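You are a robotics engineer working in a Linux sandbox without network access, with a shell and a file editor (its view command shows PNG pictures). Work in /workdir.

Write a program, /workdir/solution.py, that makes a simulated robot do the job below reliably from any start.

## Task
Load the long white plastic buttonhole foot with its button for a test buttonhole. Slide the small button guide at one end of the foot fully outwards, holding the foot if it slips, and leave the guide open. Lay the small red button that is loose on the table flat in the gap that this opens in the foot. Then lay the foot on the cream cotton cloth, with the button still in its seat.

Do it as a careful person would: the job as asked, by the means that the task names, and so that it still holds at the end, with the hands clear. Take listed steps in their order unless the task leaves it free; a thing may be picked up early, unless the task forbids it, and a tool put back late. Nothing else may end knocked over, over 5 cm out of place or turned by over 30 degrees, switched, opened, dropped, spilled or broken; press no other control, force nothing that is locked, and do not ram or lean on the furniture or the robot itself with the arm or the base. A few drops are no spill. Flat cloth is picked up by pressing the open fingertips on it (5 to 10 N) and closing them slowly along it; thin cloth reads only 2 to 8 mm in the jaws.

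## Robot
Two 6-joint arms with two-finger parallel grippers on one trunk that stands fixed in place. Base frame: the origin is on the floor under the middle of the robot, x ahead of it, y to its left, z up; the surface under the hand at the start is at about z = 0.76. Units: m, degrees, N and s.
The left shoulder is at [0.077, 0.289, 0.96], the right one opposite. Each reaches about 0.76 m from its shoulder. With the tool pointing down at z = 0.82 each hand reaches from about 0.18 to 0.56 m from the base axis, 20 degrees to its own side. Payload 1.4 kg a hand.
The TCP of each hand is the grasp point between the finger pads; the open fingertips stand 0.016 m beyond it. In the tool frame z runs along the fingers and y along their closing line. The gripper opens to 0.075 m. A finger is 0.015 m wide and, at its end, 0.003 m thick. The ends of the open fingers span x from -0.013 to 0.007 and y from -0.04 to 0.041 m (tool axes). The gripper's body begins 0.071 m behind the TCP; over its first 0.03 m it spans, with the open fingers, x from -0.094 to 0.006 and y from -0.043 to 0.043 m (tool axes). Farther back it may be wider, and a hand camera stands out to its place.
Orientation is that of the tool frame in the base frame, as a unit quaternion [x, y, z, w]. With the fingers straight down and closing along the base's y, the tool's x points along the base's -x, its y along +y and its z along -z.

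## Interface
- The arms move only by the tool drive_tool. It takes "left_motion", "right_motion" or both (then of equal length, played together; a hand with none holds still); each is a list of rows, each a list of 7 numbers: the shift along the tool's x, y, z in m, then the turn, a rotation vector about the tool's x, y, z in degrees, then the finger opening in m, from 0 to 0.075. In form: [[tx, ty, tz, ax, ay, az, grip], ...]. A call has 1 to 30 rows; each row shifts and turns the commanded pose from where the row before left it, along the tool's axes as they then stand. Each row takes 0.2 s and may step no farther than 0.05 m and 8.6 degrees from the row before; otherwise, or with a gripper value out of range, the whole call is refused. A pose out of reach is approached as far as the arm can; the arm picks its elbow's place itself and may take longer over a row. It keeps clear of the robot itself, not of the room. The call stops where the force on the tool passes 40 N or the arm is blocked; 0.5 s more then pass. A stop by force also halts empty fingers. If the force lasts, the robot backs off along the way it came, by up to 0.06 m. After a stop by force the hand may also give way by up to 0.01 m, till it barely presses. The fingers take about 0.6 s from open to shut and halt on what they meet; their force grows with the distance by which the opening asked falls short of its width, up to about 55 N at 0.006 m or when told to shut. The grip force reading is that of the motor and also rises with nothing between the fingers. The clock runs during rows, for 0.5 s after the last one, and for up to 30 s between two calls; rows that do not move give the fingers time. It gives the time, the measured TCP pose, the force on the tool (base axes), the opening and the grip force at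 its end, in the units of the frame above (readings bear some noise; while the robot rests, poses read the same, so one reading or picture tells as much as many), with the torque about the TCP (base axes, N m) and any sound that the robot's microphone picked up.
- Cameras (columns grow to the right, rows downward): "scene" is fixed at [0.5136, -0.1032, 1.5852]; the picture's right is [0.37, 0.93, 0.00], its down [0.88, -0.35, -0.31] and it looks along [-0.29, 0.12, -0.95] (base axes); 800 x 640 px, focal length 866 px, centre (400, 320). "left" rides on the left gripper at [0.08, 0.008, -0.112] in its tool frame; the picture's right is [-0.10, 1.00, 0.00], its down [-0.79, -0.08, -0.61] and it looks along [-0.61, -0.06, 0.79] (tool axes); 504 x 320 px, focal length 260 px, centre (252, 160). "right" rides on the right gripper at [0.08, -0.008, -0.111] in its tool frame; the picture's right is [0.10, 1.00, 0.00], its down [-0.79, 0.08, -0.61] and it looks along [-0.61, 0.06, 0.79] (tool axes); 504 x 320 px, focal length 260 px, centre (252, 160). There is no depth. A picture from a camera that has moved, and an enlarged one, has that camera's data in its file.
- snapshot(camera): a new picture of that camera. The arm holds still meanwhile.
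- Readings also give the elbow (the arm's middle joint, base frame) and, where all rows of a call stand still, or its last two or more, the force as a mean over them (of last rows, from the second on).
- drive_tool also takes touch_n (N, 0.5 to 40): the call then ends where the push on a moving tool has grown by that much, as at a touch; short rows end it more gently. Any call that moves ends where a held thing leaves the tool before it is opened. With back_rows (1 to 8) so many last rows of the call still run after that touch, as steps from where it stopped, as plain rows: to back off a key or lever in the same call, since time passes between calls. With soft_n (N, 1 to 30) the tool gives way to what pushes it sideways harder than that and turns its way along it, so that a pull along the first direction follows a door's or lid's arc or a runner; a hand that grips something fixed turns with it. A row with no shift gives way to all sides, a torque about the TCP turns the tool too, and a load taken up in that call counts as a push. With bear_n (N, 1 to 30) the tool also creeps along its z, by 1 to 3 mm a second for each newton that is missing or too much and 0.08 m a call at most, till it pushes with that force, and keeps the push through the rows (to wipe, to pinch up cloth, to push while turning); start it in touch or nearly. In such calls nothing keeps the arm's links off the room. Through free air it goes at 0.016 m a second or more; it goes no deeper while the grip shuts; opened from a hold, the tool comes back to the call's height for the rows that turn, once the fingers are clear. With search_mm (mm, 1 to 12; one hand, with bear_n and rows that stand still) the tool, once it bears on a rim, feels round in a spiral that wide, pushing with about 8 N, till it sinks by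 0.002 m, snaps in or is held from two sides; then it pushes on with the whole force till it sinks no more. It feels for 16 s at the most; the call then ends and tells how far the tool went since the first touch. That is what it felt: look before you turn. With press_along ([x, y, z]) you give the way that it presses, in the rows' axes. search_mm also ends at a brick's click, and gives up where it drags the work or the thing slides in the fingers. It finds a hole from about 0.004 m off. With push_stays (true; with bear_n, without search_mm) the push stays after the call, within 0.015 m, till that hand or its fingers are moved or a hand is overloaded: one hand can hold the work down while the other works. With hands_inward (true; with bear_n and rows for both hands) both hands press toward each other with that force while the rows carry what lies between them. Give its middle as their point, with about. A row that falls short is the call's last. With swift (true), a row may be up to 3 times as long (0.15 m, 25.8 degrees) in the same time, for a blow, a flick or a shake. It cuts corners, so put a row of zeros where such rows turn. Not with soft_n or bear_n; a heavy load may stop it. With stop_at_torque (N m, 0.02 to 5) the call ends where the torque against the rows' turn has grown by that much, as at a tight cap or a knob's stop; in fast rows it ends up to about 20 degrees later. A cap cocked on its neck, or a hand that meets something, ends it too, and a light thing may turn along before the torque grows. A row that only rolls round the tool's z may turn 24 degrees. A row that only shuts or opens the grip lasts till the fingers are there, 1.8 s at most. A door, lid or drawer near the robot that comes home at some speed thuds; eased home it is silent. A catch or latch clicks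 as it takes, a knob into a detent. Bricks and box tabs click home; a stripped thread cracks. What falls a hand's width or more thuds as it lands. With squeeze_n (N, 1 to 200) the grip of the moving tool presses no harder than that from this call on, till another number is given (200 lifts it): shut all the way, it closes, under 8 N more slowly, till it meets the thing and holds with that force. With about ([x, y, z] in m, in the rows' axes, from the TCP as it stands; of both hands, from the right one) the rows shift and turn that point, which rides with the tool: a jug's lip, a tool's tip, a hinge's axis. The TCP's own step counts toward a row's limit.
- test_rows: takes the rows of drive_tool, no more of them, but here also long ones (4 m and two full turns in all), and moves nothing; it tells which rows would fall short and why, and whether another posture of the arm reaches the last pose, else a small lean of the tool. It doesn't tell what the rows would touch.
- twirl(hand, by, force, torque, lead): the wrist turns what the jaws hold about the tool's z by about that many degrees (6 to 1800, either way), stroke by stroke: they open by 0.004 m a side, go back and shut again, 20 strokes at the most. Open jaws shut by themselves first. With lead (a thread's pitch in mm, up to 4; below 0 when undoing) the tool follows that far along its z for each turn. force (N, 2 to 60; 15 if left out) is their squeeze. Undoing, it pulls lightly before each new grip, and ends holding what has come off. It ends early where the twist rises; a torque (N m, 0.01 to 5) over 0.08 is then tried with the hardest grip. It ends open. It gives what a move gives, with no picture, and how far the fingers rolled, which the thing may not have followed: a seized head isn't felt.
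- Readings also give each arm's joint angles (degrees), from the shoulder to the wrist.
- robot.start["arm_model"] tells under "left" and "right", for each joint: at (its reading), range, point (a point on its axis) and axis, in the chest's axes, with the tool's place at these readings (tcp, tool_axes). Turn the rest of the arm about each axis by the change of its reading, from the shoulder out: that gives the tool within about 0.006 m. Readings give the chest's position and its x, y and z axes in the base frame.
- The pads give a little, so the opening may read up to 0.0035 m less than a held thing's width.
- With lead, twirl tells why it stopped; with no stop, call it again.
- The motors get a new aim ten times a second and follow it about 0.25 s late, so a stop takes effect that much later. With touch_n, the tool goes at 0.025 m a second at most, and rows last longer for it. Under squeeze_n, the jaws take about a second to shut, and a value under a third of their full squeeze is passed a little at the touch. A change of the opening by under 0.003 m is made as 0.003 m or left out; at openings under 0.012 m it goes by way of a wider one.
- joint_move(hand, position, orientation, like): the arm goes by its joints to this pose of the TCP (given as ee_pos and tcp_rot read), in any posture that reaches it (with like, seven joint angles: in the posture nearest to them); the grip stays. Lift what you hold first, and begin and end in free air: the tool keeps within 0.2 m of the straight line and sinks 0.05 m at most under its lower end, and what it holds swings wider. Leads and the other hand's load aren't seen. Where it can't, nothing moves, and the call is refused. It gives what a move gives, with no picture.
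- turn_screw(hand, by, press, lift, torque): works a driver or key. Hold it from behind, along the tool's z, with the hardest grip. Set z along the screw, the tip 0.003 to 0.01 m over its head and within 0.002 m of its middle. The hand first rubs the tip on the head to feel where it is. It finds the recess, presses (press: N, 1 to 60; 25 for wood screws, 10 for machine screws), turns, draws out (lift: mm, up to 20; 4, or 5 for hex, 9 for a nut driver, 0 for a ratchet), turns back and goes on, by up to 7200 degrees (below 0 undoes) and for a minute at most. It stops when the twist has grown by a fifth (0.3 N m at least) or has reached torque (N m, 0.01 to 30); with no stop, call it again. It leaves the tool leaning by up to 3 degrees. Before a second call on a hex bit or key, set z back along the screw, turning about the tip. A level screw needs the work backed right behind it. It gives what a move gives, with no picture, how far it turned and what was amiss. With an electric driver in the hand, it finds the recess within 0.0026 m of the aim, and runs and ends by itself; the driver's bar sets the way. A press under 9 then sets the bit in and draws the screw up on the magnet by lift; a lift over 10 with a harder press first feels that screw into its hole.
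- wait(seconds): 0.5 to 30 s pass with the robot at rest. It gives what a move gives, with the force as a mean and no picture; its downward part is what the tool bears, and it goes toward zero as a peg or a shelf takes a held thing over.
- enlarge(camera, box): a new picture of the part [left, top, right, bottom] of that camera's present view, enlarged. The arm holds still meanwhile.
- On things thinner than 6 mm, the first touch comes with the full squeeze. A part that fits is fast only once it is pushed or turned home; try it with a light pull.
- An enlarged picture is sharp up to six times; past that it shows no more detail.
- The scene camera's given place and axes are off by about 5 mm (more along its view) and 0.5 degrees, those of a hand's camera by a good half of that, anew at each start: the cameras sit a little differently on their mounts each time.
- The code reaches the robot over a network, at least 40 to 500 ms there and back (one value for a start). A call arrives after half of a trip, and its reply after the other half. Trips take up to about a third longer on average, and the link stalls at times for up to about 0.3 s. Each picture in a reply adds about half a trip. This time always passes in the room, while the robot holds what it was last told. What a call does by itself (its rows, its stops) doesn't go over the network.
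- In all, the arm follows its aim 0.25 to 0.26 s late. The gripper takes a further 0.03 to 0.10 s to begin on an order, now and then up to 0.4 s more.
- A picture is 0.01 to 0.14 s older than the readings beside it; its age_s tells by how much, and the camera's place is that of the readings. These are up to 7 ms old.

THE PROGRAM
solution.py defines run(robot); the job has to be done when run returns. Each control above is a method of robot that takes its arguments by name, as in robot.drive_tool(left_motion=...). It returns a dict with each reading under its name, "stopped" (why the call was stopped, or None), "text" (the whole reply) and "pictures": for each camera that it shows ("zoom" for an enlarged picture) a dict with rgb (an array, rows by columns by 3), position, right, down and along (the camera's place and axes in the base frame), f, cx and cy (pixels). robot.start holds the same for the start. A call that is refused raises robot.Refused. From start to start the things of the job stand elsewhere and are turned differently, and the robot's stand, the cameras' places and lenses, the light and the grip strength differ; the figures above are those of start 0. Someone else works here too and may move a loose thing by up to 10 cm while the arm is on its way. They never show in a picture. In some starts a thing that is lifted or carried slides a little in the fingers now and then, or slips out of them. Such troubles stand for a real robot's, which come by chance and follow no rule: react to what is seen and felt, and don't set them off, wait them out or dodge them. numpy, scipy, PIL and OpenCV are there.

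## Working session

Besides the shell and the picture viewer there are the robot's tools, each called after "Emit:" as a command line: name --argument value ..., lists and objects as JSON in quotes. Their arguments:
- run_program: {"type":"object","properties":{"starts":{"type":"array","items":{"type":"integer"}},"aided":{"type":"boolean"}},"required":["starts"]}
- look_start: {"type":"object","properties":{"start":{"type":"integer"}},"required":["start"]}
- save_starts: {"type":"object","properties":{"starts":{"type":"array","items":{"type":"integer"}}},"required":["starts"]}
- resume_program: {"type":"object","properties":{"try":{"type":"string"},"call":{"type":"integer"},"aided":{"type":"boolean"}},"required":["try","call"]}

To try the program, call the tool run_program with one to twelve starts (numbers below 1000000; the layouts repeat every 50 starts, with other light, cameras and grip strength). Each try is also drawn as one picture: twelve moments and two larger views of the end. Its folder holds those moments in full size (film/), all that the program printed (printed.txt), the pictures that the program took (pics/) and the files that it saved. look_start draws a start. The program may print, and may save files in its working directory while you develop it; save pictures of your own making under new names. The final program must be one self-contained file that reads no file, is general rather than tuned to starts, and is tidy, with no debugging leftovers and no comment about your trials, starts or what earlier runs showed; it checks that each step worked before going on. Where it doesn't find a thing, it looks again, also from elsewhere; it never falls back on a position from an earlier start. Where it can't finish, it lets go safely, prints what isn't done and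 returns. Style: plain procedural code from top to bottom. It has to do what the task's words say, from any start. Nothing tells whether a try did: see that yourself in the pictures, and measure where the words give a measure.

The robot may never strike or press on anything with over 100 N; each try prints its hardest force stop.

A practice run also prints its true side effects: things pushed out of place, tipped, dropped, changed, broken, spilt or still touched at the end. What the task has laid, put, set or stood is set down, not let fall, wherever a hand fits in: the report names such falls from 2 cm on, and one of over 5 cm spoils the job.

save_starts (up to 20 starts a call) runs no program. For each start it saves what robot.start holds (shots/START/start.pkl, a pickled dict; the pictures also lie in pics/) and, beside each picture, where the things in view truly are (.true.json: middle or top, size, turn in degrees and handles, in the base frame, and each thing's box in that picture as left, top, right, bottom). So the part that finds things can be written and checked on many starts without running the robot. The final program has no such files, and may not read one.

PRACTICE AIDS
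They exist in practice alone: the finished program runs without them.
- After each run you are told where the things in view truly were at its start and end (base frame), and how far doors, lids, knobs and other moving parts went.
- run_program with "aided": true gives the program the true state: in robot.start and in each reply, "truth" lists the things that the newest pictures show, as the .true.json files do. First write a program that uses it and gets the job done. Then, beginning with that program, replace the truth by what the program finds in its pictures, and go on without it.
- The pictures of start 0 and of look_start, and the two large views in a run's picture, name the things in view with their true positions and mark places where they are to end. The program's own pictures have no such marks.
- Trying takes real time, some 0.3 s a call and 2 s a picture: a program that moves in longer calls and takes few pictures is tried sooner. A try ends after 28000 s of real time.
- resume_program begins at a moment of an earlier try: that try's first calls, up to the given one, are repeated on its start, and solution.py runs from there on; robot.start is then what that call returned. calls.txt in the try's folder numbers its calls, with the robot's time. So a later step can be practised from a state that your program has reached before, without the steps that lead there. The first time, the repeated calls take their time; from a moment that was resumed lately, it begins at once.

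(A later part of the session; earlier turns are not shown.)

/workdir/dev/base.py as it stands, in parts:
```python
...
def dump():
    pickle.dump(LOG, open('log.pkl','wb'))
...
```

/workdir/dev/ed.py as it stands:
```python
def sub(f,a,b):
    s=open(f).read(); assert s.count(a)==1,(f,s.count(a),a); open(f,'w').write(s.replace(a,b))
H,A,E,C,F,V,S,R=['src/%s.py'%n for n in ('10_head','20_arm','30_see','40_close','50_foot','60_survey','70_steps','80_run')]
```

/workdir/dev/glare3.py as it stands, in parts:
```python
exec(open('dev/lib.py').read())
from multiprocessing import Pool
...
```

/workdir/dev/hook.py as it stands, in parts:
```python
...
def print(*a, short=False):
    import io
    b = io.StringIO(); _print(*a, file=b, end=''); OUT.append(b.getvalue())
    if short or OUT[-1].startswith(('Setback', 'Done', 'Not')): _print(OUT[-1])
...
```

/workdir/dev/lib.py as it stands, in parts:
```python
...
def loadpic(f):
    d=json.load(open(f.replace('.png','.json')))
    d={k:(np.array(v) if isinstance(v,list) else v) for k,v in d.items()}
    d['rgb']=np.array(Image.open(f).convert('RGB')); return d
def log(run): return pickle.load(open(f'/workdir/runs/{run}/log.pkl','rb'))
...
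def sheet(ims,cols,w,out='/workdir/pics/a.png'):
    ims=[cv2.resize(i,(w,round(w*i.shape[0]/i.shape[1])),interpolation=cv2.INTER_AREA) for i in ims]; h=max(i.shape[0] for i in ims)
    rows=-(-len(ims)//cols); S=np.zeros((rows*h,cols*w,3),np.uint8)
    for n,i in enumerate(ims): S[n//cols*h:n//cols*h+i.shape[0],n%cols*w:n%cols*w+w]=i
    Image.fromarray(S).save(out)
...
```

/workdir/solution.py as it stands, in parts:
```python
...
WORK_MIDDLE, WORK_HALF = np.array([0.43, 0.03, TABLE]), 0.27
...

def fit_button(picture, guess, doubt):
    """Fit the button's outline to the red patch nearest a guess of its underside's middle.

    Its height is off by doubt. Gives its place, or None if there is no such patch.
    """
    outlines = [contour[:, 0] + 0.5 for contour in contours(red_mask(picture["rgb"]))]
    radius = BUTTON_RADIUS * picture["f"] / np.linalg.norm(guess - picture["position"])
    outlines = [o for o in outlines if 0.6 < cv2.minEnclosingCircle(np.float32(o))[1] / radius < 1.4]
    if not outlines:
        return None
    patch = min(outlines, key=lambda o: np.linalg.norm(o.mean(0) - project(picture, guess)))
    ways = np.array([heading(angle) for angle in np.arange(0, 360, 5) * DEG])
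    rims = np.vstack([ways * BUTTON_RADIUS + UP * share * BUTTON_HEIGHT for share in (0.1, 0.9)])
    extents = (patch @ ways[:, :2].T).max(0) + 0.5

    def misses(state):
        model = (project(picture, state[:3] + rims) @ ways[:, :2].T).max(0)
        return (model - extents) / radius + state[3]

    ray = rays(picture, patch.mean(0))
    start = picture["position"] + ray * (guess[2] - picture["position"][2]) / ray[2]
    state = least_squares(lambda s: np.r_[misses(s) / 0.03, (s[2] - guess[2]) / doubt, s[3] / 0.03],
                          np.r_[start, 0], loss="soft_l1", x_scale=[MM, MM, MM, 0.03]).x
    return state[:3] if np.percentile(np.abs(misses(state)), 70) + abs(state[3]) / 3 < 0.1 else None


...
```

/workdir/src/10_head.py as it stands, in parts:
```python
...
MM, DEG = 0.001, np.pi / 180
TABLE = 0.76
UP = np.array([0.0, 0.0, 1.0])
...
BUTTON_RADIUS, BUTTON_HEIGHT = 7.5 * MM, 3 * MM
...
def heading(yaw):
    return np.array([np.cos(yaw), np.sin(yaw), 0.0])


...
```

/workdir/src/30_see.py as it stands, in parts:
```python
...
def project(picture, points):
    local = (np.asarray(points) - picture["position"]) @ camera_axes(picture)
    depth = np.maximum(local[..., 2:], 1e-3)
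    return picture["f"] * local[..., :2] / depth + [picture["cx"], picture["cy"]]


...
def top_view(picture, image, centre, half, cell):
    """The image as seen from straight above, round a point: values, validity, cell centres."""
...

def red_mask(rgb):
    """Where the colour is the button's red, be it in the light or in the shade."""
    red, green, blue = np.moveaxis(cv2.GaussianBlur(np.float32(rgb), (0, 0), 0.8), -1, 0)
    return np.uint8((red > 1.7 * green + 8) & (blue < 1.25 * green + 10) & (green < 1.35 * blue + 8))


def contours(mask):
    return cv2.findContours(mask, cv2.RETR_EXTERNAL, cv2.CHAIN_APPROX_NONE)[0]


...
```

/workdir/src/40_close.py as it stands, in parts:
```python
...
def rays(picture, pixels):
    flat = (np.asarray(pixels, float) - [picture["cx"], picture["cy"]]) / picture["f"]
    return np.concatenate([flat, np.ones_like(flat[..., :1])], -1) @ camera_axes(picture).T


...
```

View /workdir/pics/a.png

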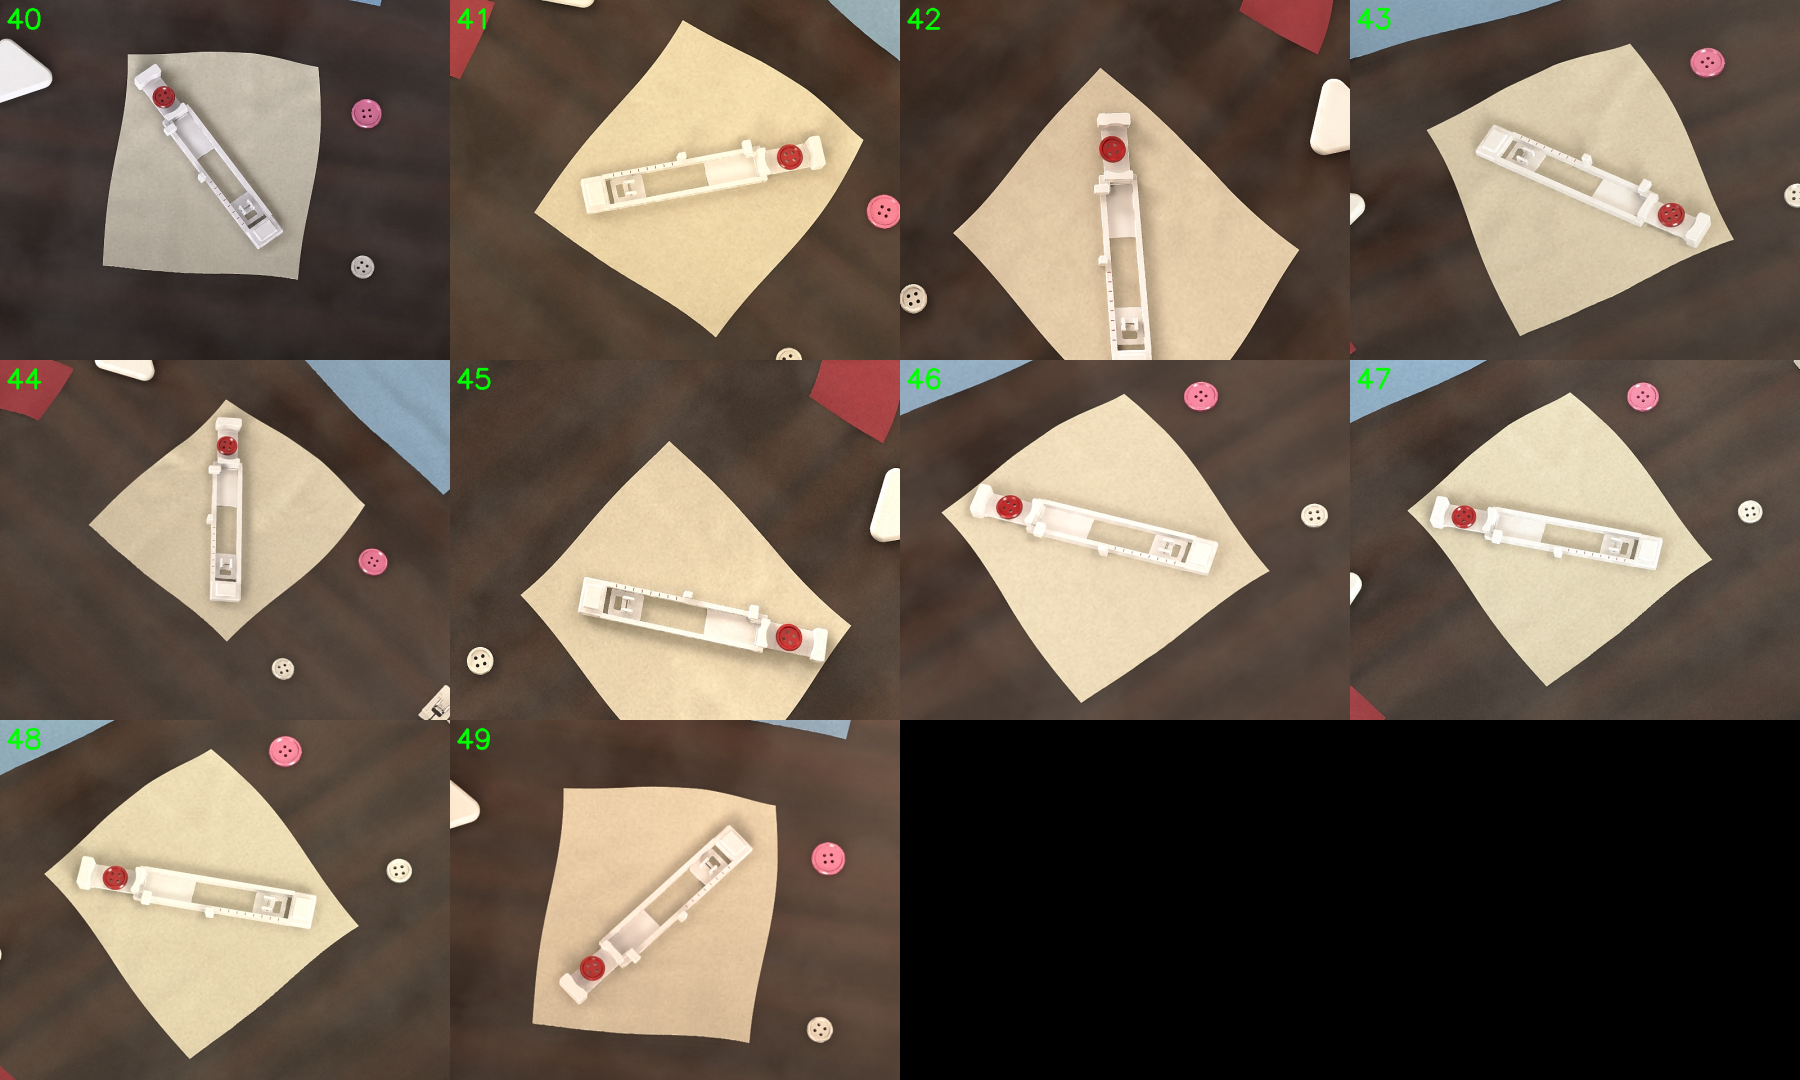

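View /workdir/pics/b.png

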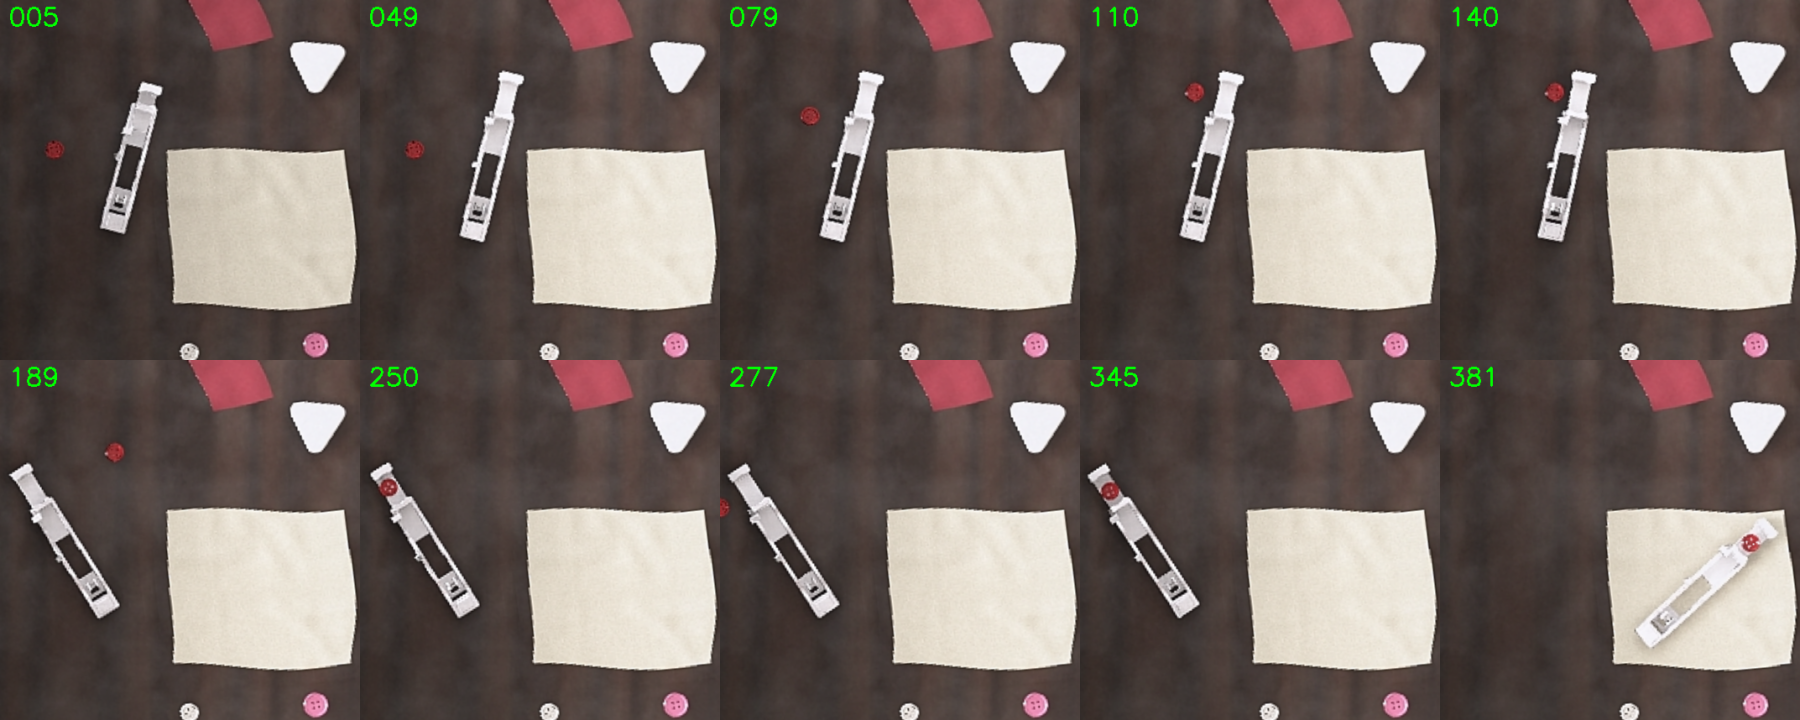

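```bash
cd /workdir && python3 - <<'E'
exec(open('dev/lib.py').read())
ims=[]
for r in ('029_start43','029_start44','029_start47','028_start513','028_start502','028_start530'):
    row=[]
    for f in sorted(glob.glob(f'runs/{r}/pics/*_scene.png'))[1:]:
        p=loadpic(f); v,_,_=top_view(p,p['rgb'],np.array([0.41,0.05,TABLE]),0.19,1*MM)
        im=np.ascontiguousarray(np.uint8(v.clip(0,255))[::-1]); cv2.putText(im,r[9:]+':'+f.split('/')[-1][:3],(10,30),0,1,(0,255,0),2); row.append(im)
    print(r,len(row)); ims+= (row+[np.zeros_like(row[0])]*7)[:7]
sheet(ims,7,260)
E
```

```text
029_start43 6
029_start44 6
029_start47 5
028_start513 5
028_start502 6
028_start530 6
```

View /workdir/pics/a.png

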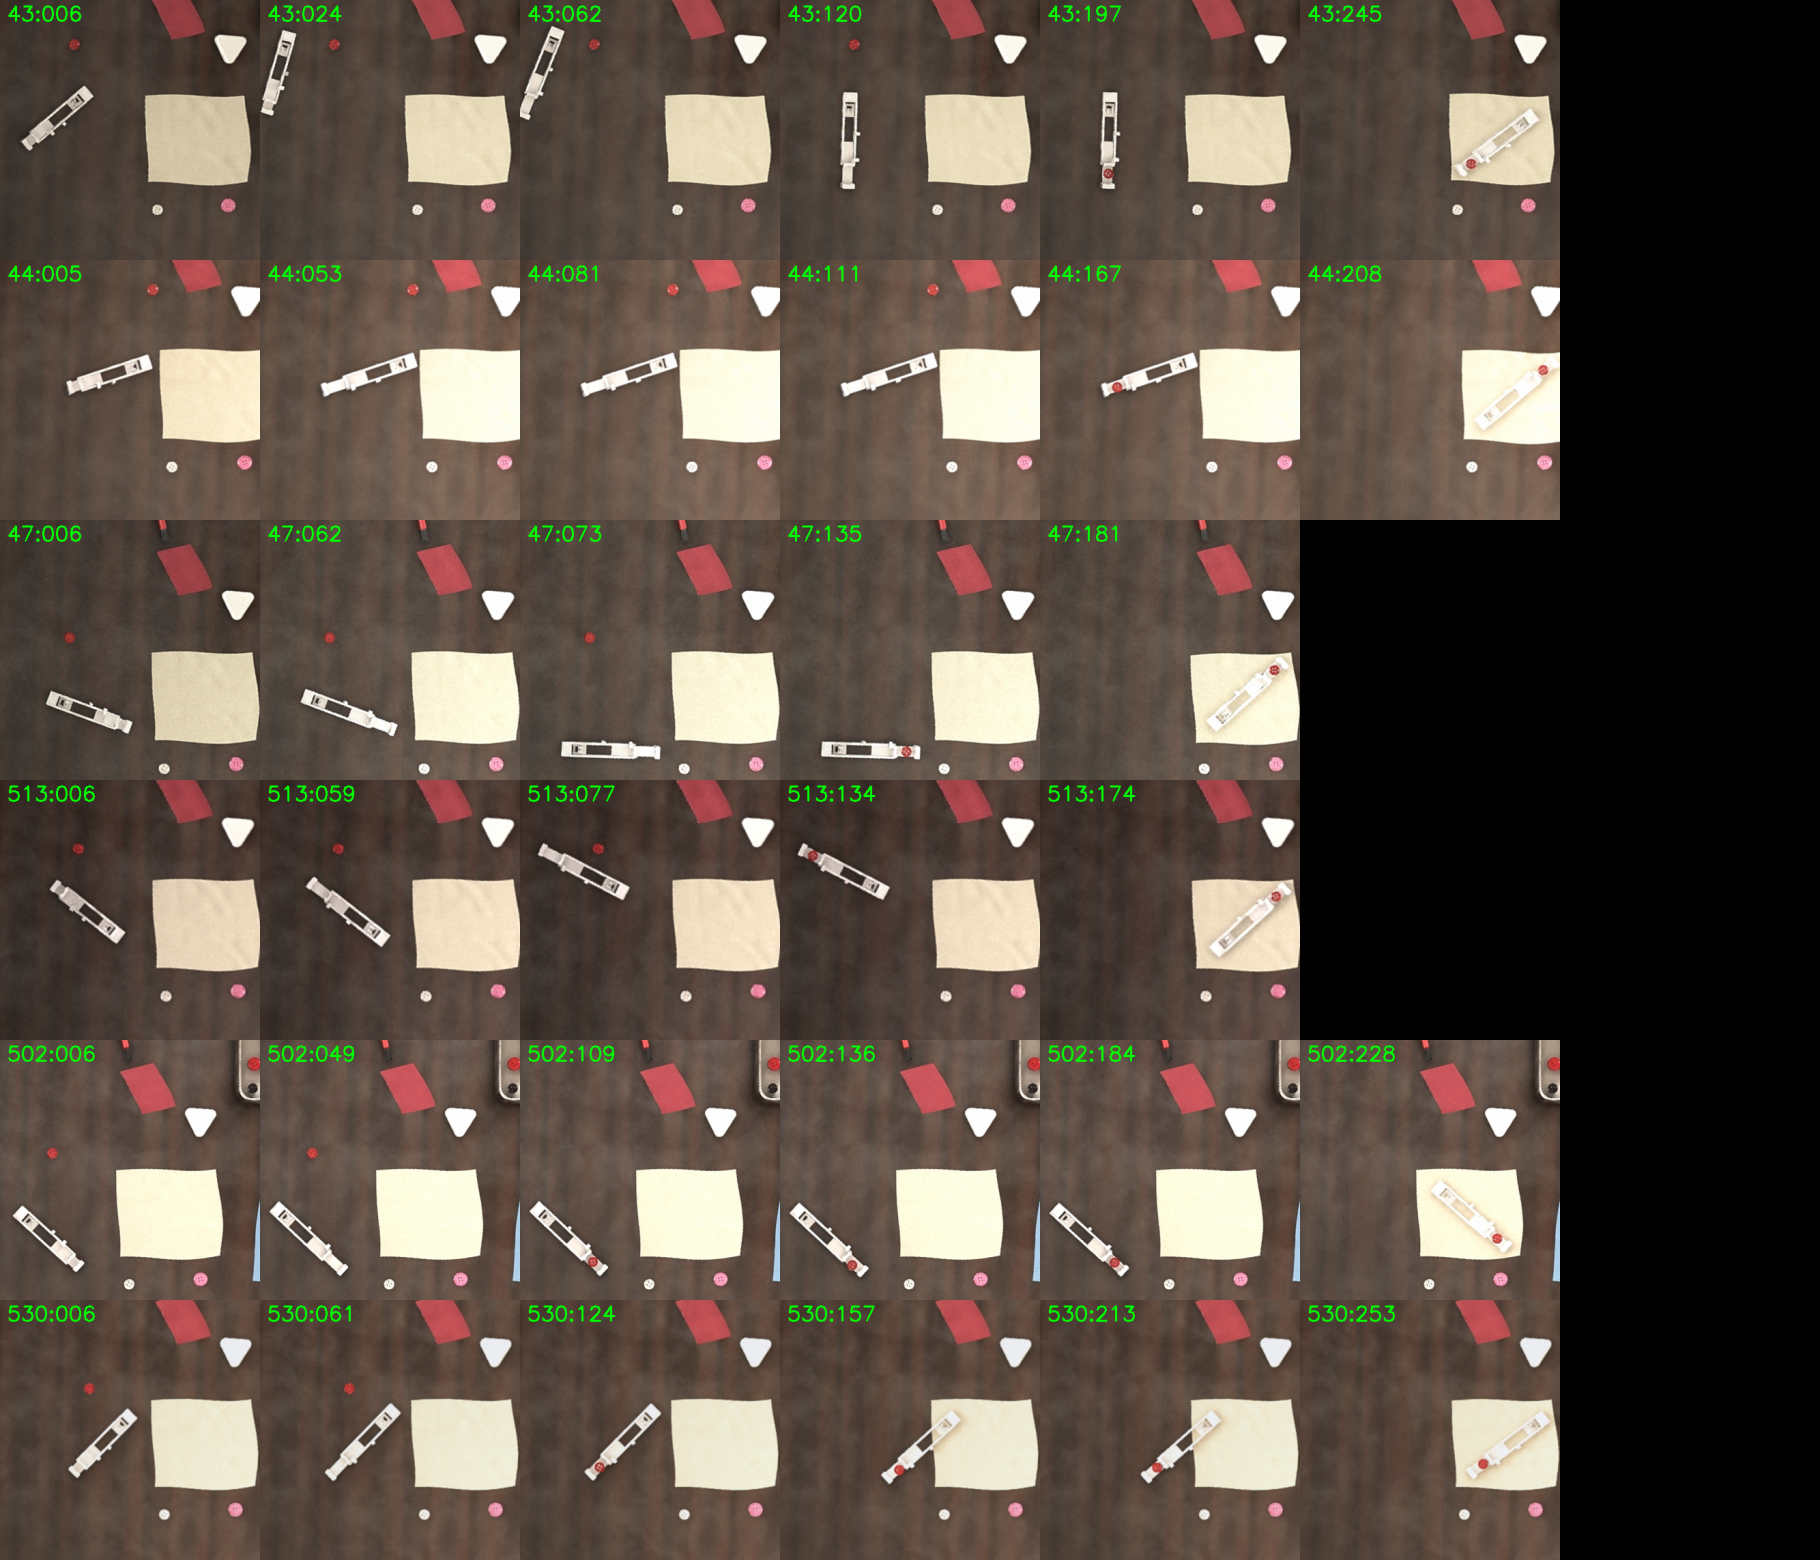

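```bash
cd /workdir && ls runs/029_start44/pics/*.png | sed 's/.*\///' | tr '\n' ' '; python3 - <<'E'
exec(open('dev/lib.py').read())
ims=[]
for f in sorted(glob.glob('runs/029_start44/pics/*.png')):
    n=int(f.split('/')[-1][:3])
    if 60<n<140 and 'scene' not in f:
        im=np.array(Image.open(f).convert('RGB'))
        if im.shape[1]>600: continue
        cv2.drawContours(im,contours(red_mask(im)),-1,(0,255,0),1)
        cv2.putText(im,f.split('/')[-1],(10,30),0,1,(0,255,0),2); ims.append(im)
sheet(ims,4,450)
E
```

```text
000_left.png 000_right.png 000_scene.png 001_left.png 002_right.png 005_scene.png 006_zoom.png 007_zoom.png 008_zoom.png 014_zoom.png 016_zoom.png 020_left.png 022_left.png 026_left.png 034_left.png 039_left.png 053_scene.png 054_zoom.png 055_zoom.png 056_zoom.png 059_left.png 062_left.png 065_left.png 071_zoom.png 076_zoom.png 081_scene.png 082_zoom.png 083_zoom.png 084_zoom.png 088_left.png 091_left.png 095_left.png 099_zoom.png 101_zoom.png 106_zoom.png 111_scene.png 112_zoom.png 113_zoom.png 114_zoom.png 117_left.png 119_left.png 123_left.png 127_zoom.png 132_zoom.png 139_left.png 140_zoom.png 144_left.png 148_left.png 149_zoom.png 167_scene.png 168_zoom.png 169_zoom.png 171_left.png 174_left.png 176_left.png 179_left.png 183_left.png 208_scene.png 209_zoom.png 210_zoom.png 
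```

View /workdir/pics/a.png

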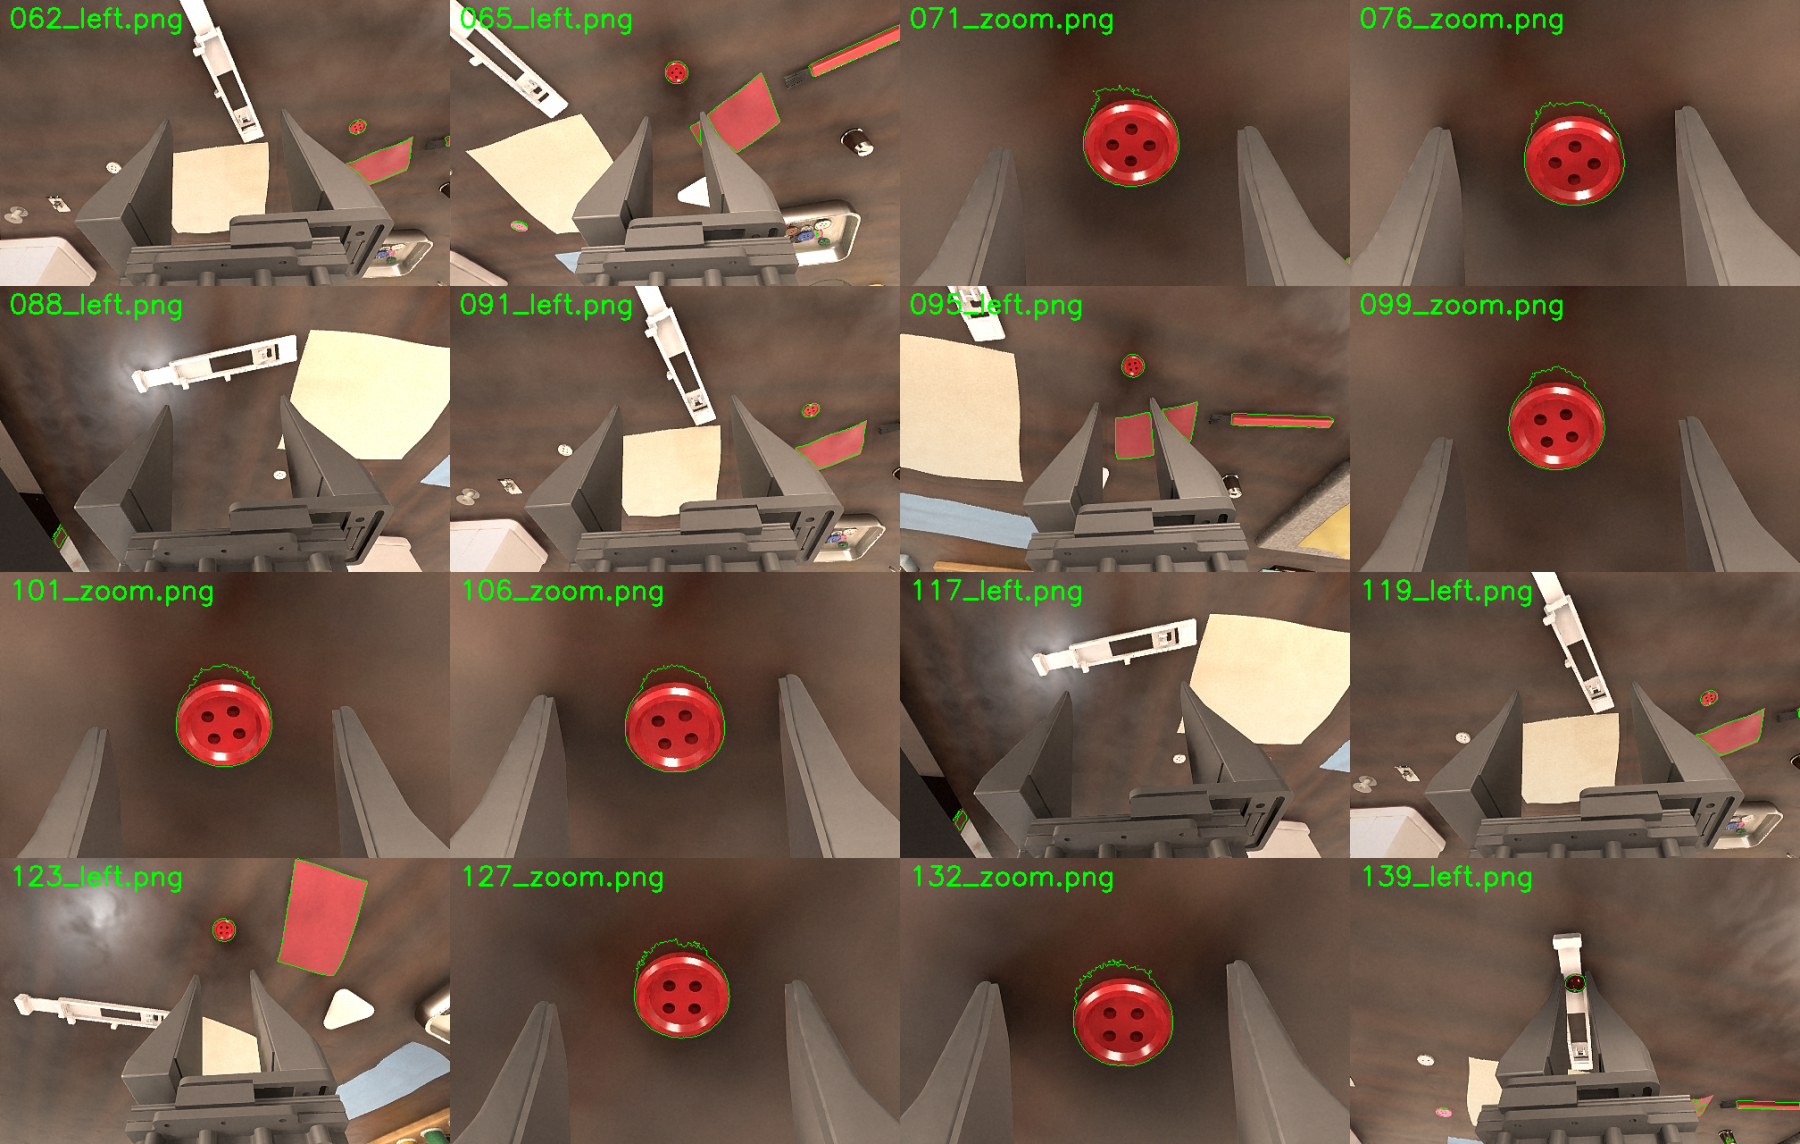

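```bash
cd /workdir && ls shots | wc -l && python3 - <<'E'
exec(open('dev/lib.py').read())
rows=[]
for f in glob.glob('shots/*/pics/000_*.png')+glob.glob('runs/02[4-9]*/pics/000_*.png'):
    im=cv2.GaussianBlur(np.float32(np.array(Image.open(f).convert('RGB'))),(0,0),1.5); r,g,b=np.moveaxis(im,-1,0)
    t=(r>1.12*g)&(r<2.1*g)&(g>25)&(g<100)&(g>b*0.95)
    if t.mean()<0.05: continue
    q=((r-8)/g)[t]
    rows.append((np.median(q),np.percentile(q,97),f))
rows.sort(key=lambda r:-r[1]); print(len(rows))
for r in rows[:14]: print('%.2f %.2f'%r[:2],r[2])
print(np.percentile([r[0] for r in rows],[5,50,95,100]),np.percentile([r[1] for r in rows],[5,50,95,100]))
im=np.array(Image.open('runs/029_start44/pics/106_zoom.png').convert('RGB')); print(im.shape); print(im[85:135:4,252]); print(im[195:215:2,252])
im=np.array(Image.open('runs/029_start44/pics/140_zoom.png').convert('RGB')); print(im[100:220:8,252])
E
```

```text
40
271
1.03 1.47 shots/19/pics/000_left.png
1.03 1.47 runs/025_start326/pics/000_left.png
1.17 1.46 shots/7/pics/000_scene.png
1.23 1.35 shots/25/pics/000_left.png
1.13 1.34 runs/029_start42/pics/000_scene.png
1.22 1.33 runs/026_start400/pics/000_left.png
1.10 1.32 runs/025_start336/pics/000_scene.png
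1.15 1.31 runs/025_start337/pics/000_scene.png
1.17 1.31 shots/4/pics/000_right.png
1.17 1.31 runs/028_start528/pics/000_right.png
1.14 1.30 runs/025_start336/pics/000_left.png
1.17 1.30 shots/7/pics/000_right.png
1.19 1.30 runs/028_start530/pics/000_left.png
1.17 1.30 runs/028_start523/pics/000_right.png
[1.03 1.09 1.15 1.23] [1.12 1.19 1.3  1.47]
(320, 504, 3)
[[ 85  54  39]
 [ 83  52  36]
 [ 78  46  32]
 [ 84  48  34]
 [ 83  46  32]
 [ 80  41  29]
 [ 85  44  30]
 [ 82  40  29]
 [ 82  38  29]
 [ 82  34  25]
 [203  55  49]
 [255 226 218]
 [255 255 255]]
[[197  45  44]
 [198  48  46]
 [197  47  45]
 [200  51  49]
 [198  52  50]
 [199  58  52]
 [175  56  49]
 [255 255 253]
 [255 255 253]
 [255 254 252]]
[[200 175 162]
 [196 172 157]
 [194 173 157]
 [197 172 157]
 [ 95  61  56]
 [ 90  21  20]
 [ 77   9   8]
 [ 58  10  10]
 [ 61  11  11]
 [ 51   8   8]
 [ 48   5   6]
 [ 42   5   4]
 [ 40   2   3]
 [ 39   3   1]
 [ 61  38  35]]
```

```bash
cd /workdir && cat > dev/redtest.py <<'E'
exec(open('dev/lib.py').read())
from multiprocessing import Pool
cv2.setNumThreads(1)
def red_mask2(rgb,k):
    red, green, blue = np.moveaxis(cv2.GaussianBlur(np.float32(rgb), (0, 0), 0.8), -1, 0)
    return np.uint8((red > k * green + 8) & (blue < 1.25 * green + 10) & (green < 1.35 * blue + 8))
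def fb(picture, guess, doubt, k):
    outlines = [contour[:, 0] + 0.5 for contour in contours(red_mask2(picture["rgb"],k))]
    radius = BUTTON_RADIUS * picture["f"] / np.linalg.norm(guess - picture["position"])
    outlines = [o for o in outlines if 0.6 < cv2.minEnclosingCircle(np.float32(o))[1] / radius < 1.4]
    if not outlines: return 9, np.full(3,np.nan), radius
    patch = min(outlines, key=lambda o: np.linalg.norm(o.mean(0) - project(picture, guess)))
    ways = np.array([heading(angle) for angle in np.arange(0, 360, 5) * DEG])
    rims = np.vstack([ways * BUTTON_RADIUS + UP * share * BUTTON_HEIGHT for share in (0.1, 0.9)])
    extents = (patch @ ways[:, :2].T).max(0) + 0.5
    def misses(state):
        model = (project(picture, state[:3] + rims) @ ways[:, :2].T).max(0)
        return (model - extents) / radius + state[3]
    ray = rays(picture, patch.mean(0))
    start = picture["position"] + ray * (guess[2] - picture["position"][2]) / ray[2]
    state = least_squares(lambda s: np.r_[misses(s) / 0.03, (s[2] - guess[2]) / doubt, s[3] / 0.03],
                          np.r_[start, 0], loss="soft_l1", x_scale=[MM, MM, MM, 0.03]).x
    return np.percentile(np.abs(misses(state)), 70) + abs(state[3]) / 3, state[:3], radius
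KS=(1.7,2.2,2.7)
def one(run):
    out=[]
    for i,e in enumerate(log(run)):
        if e[0]=='button':
            rs=[fb(e[1],e[2],e[3],k) for k in KS]
            out.append((run,i,e[3]*1000,e[1]['rgb'].shape[1],rs))
    return out
if __name__=='__main__':
    runs=[d.split('/')[-1] for d in sorted(glob.glob('runs/02[3457]_*'))]
    with Pool(4) as P: R=sum(P.map(one,runs),[])
    pickle.dump(R,open('/tmp/red.pkl','wb'))
    for key in sorted({(round(r[2],1),r[3]) for r in R}):
        G=[r for r in R if (round(r[2],1),r[3])==key and min(x[0] for x in r[4])<1]
        if not G: continue
        m=np.array([[x[0] for x in r[4]] for r in G]); d=np.array([[np.linalg.norm(x[1]-r[4][0][1])*1000 for x in r[4]] for r in G])
        print(key,len(G),'misfit med',np.round(np.median(m,0)*100,1),'max',np.round(m.max(0)*100,1),'pass',(m<0.1).sum(0),'shift med',np.nanmedian(d,0),'max',np.nanmax(d,0))
    for r in R:
        m=[x[0] for x in r[4]]
        if min(m)<0.1 and m[0]>0.06: print(r[:4],np.round(np.array(m)*100,1),[np.round((x[1]-r[4][0][1])*1000,1) for x in r[4][1:]])
E
time python3 dev/redtest.py
```

```text
(0.2, 504) 67 misfit med [4.  4.5 5.4] max [  7.6   8.6 900. ] pass [67 67 65] shift med [0.   0.06 0.11] max [0.   0.31 1.88]
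(0.3, 504) 34 misfit med [1.4 1.2 2.1] max [5.  7.9 9.8] pass [34 34 34] shift med [0.   0.1  0.21] max [0.   0.72 0.92]
(0.5, 504) 2 misfit med [  8.   17.2 900. ] max [  8.3  20.  900. ] pass [2 0 0] shift med [0.   0.44  nan] max [0.   0.64  nan]
(0.5, 800) 113 misfit med [2.6 2.7 5. ] max [ 31.3  31.4 900. ] pass [111 109 100] shift med [0.   0.04 0.09] max [0.   0.2  4.74]
(1.5, 504) 37 misfit med [1.3 1.5 2.4] max [2.4 2.4 9. ] pass [37 37 37] shift med [0.   0.32 0.59] max [0.   0.57 1.28]
(2.0, 504) 31 misfit med [5.7 3.8 4.4] max [ 11.5  14.3 900. ] pass [30 30 30] shift med [0.   0.29 1.57] max [0.   9.24 2.25]
(3.0, 800) 60 misfit med [1.4 1.1 1.4] max [  4.7   6.  900. ] pass [60 60 57] shift med [0.   0.17 0.34] max [0.   0.27 0.76]
('023_start251', 70, 2.0, 504) [6.2 4.3 2.1] [array([ 0., -0., -0.]), array([ 0.3, -0.2, -0.9])]
('023_start251', 175, 0.2, 504) [  7.6   8.6 900. ] [array([ 0., -0., -0.]), array([nan, nan, nan])]
('024_start308', 62, 2.0, 504) [6.2 3.9 7. ] [array([-0. ,  0.2, -0.2]), array([-0.4,  0.9, -1.8])]
('024_start315', 63, 2.0, 504) [7.5 5.8 4.7] [array([ 0.1, -0. , -0. ]), array([ 0.2, -0.1, -0.2])]
('024_start322', 64, 2.0, 504) [6.2 4.5 1.9] [array([ 0. , -0.1,  0.1]), array([ 0.3, -0.2, -0.8])]
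('024_start323', 70, 0.5, 800) [ 8.5 10.  10.7] [array([-0. ,  0.1, -0. ]), array([-0. ,  0.1, -0. ])]
('024_start323', 83, 2.0, 504) [6.  3.9 2.7] [array([ 0. , -0. , -0.3]), array([ 0.2, -0.1, -0.5])]
('024_start324', 155, 0.5, 800) [ 6.1  7.5 10.8] [array([-0.,  0., -0.]), array([-0.,  0., -0.])]
('024_start324', 222, 0.5, 504) [  8.3  14.4 900. ] [array([ 0.2, -0.1, -0.1]), array([nan, nan, nan])]
('024_start324', 229, 0.5, 504) [  7.7  20.  900. ] [array([ 0.6, -0.1, -0. ]), array([nan, nan, nan])]
('024_start325', 65, 2.0, 504) [6.1 3.8 4.2] [array([ 0.1, -0.1, -0.3]), array([ 0.5, -0.5, -1.5])]
('024_start325', 111, 0.2, 504) [7.5 5.  5.6] [array([-0.1,  0.3, -0. ]), array([-0. ,  0.3, -0. ])]
('025_start326', 87, 2.0, 504) [6.1 4.9 9.4] [array([-0.1, -0.4, -0.7]), array([-0.5, -1.1, -1.8])]
('025_start329', 72, 2.0, 504) [8.  5.6 4.9] [array([ 0. , -0.1, -0. ]), array([ 0.4, -0.1, -1.1])]
('025_start333', 67, 2.0, 504) [6.6 4.4 5.2] [array([ 0., -0., -0.]), array([-0.8,  0.4, -1.6])]
('025_start335', 63, 2.0, 504) [6.5 5.1 3.6] [array([ 0.1,  0. , -0.1]), array([ 0.2, -0.2, -0.4])]
('025_start336', 62, 2.0, 504) [9.5 7.8 6.6] [array([ 0.1, -0. , -0. ]), array([ 0.3, -0.1, -0.3])]
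('025_start336', 98, 2.0, 504) [6.9 5.3 5.2] [array([ 0.1, -0. , -0.1]), array([ 0.5, -0.3, -1.4])]
('025_start374', 121, 0.5, 800) [ 7.8 10.4  9.1] [array([-0. ,  0.1, -0. ]), array([ 0.3,  0.1, -0. ])]
('027_start407', 5, 0.5, 800) [7.7 7.6 7.4] [array([-0.,  0., -0.]), array([ 0.1,  0.1, -0. ])]/workdir/dev/redtest.py:40: RuntimeWarning: All-NaN slice encountered
  print(key,len(G),'misfit med',np.round(np.median(m,0)*100,1),'max',np.round(m.max(0)*100,1),'pass',(m<0.1).sum(0),'shift med',np.nanmedian(d,0),'max',np.nanmax(d,0))

real	0m6.582s
user	0m9.835s
sys	0m2.404s
```

```bash
cd /workdir && cat > dev/redtest2.py <<'E'
exec(open('dev/redtest.py').read().split("if __name__")[0])
for r in pickle.load(open('/tmp/red.pkl','rb')):
    m=np.array([x[0] for x in r[4]])
    if m[0]>=0.1 and m.min()<1: print('fail at 1.7:',r[:4],np.round(m*100,1),[np.round(x[1]*1000,1) for x in r[4]])
    d=(r[4][m.argmin()][1]-r[4][0][1])*1000
    if np.hypot(*d[:2])>0.6 or abs(d[2])>1.2: print('shift',r[:4],np.round(m*100,1),d)
for n in ('071','076','099','101','106','127','132'):
    p=loadpic(f'runs/029_start44/pics/{n}_zoom.png')
    o=max(contours(red_mask2(p['rgb'],2.7)),key=len)[:,0]; ray=rays(p,o.mean(0)); ray/=np.linalg.norm(ray)
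    rad=np.ptp(o[:,0])/2; g=p['position']+ray*BUTTON_RADIUS*p['f']/rad/ (ray@p['along'])-1.5*MM*UP
    rs=[fb(p,g,0.3*MM,k) for k in KS]
    print(n,np.round([x[0]*100 for x in rs],1),[np.round((x[1]-rs[-1][1])*1000,1) for x in rs])
E
python3 dev/redtest2.py
```

```text
shift ('024_start316', 59, 2.0, 504) [5.7 4.5 4.1] [ 0.23  0.53 -1.55]
fail at 1.7: ('024_start323', 27, 0.5, 800) [31.3 31.4 31.9] [array([371.4, 185.4, 763.8]), array([371.4, 185.4, 763.8]), array([371.4, 185.4, 763.8])]
fail at 1.7: ('025_start326', 69, 2.0, 504) [ 11.5  14.3 900. ] [array([500.3,  63.1, 748.5]), array([505.4,  60.8, 741.2]), array([nan, nan, nan])]
fail at 1.7: ('025_start326', 75, 0.5, 800) [13.  13.2 13.1] [array([519.5,  67.3, 769.1]), array([519.6,  67.3, 769.1]), array([519.5,  67.4, 769.1])]
shift ('025_start336', 98, 2.0, 504) [6.9 5.3 5.2] [ 0.53 -0.31 -1.41]
shift ('025_start374', 72, 2.0, 504) [5.2 3.6 3.2] [ 0.5  -0.29 -1.34]
shift ('027_start407', 69, 2.0, 504) [2.8 2.6 8.2] [-0.98 -0.59 -1.98]
shift ('027_start407', 87, 2.0, 504) [5.7 4.  3. ] [-0.29  0.22 -1.22]
071 [10.8  1.9  1.8] [array([-0.9, -0.1,  0. ]), array([-0.1, -0. ,  0. ]), array([0., 0., 0.])]
076 [11.2  2.2  2. ] [array([-1.3,  0.1, -0. ]), array([-0.1,  0. ,  0. ]), array([0., 0., 0.])]
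099 [10.2  2.1  1.9] [array([-0.8, -0.3, -0. ]), array([-0.1, -0. ,  0. ]), array([0., 0., 0.])]
101 [10.7  1.8  1.8] [array([-1. , -0.4, -0. ]), array([-0.1, -0. ,  0. ]), array([0., 0., 0.])]
106 [12.   2.5  1.8] [array([-1. , -0.3, -0. ]), array([-0.1,  0. ,  0. ]), array([0., 0., 0.])]
127 [9.8 2.  1.7] [array([-0.7,  0.8, -0. ]), array([-0.,  0.,  0.]), array([0., 0., 0.])]
132 [12.4  3.   2.3] [array([-0.8,  1.1, -0. ]), array([-0. ,  0.1,  0. ]), array([0., 0., 0.])]
```

```bash
cd /workdir && cp solution.py dev/solution_029.py && python3 - <<'E'
exec(open('dev/ed.py').read())
sub('/workdir/src/30_see.py' if not E.startswith('src') else E,'''def red_mask(rgb):
    """Where the colour is the button's red, be it in the light or in the shade."""
    red, green, blue = np.moveaxis(cv2.GaussianBlur(np.float32(rgb), (0, 0), 0.8), -1, 0)
    return np.uint8((red > 1.7 * green + 8) & (blue < 1.25 * green + 10) & (green < 1.35 * blue + 8))
''','''def red_mask(rgb, redness=1.7):
    """Where the colour is the button's red, be it in the light or in the shade."""
    red, green, blue = np.moveaxis(cv2.GaussianBlur(np.float32(rgb), (0, 0), 0.8), -1, 0)
    return np.uint8((red > redness * green + 8)
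                    & (blue < 1.25 * green + 10) & (green < 1.35 * blue + 8))
''')
sub(F,'''def fit_button(picture, guess, doubt):
    """Fit the button's outline to the red patch nearest a guess of its underside's middle.

    Its height is off by doubt. Gives its place, or None if there is no such patch.
    """
    outlines = [contour[:, 0] + 0.5 for contour in contours(red_mask(picture["rgb"]))]
''','''def fit_red_patch(picture, guess, doubt, redness):
    """Fit the button's outline to the red patch nearest a guess. Gives the misfit and the place."""
    outlines = [contour[:, 0] + 0.5 for contour in contours(red_mask(picture["rgb"], redness))]
''')
sub(F,'''    if not outlines:
        return None
    patch''','''    if not outlines:
        return np.inf, None
    patch''')
sub(F,'''    return state[:3] if np.percentile(np.abs(misses(state)), 70) + abs(state[3]) / 3 < 0.1 else None
''','''    return np.percentile(np.abs(misses(state)), 70) + abs(state[3]) / 3, state[:3]


def fit_button(picture, guess, doubt):
    """The middle of the button's underside, near a guess whose height is off by doubt; or None.

    The button may tint the table beside it, so stricter measures of red are tried as well.
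    """
    fits = [fit_red_patch(picture, guess, doubt, redness) for redness in (1.7, 2.2, 2.7)]
    misfit, place = min(fits, key=lambda fit: fit[0])
    return place if misfit < 0.1 else None
''')
E
python3 - <<'E'
exec(open('/workdir/dev/lib.py').read())
rows=[]
for d in sorted(glob.glob('/workdir/runs/02[4-9]*')):
    fs=sorted(glob.glob(d+'/pics/*_scene.png'))[1:3]
    for f in fs:
        p=loadpic(f); cell=0.7*MM
        view, valid, grid = top_view(p, p["rgb"], WORK_MIDDLE + 2 * MM * UP, WORK_HALF, cell)
        best=None
        for c in contours(red_mask(view)*valid):
            (u,v),r=cv2.minEnclosingCircle(c); a=cv2.contourArea(cv2.convexHull(c))*cell**2; pl=grid[0,0]+np.array([u,v,0])*cell
            if 0.5<r*cell/BUTTON_RADIUS<1.6 and pl[0]<0.53 and (best is None or pl[0]<best[2]): best=(r*cell/BUTTON_RADIUS,a/BUTTON_RADIUS**2,pl[0])
        if best: rows.append((*best,f))
        else: print('none',f)
A=np.array([r[:2] for r in rows]); print(len(A),np.percentile(A,[0,5,50,95,100],axis=0).T)
E
```

```text
102 [[1.05 1.08 1.11 1.18 1.24]
 [3.18 3.33 3.5  4.04 4.32]]
```

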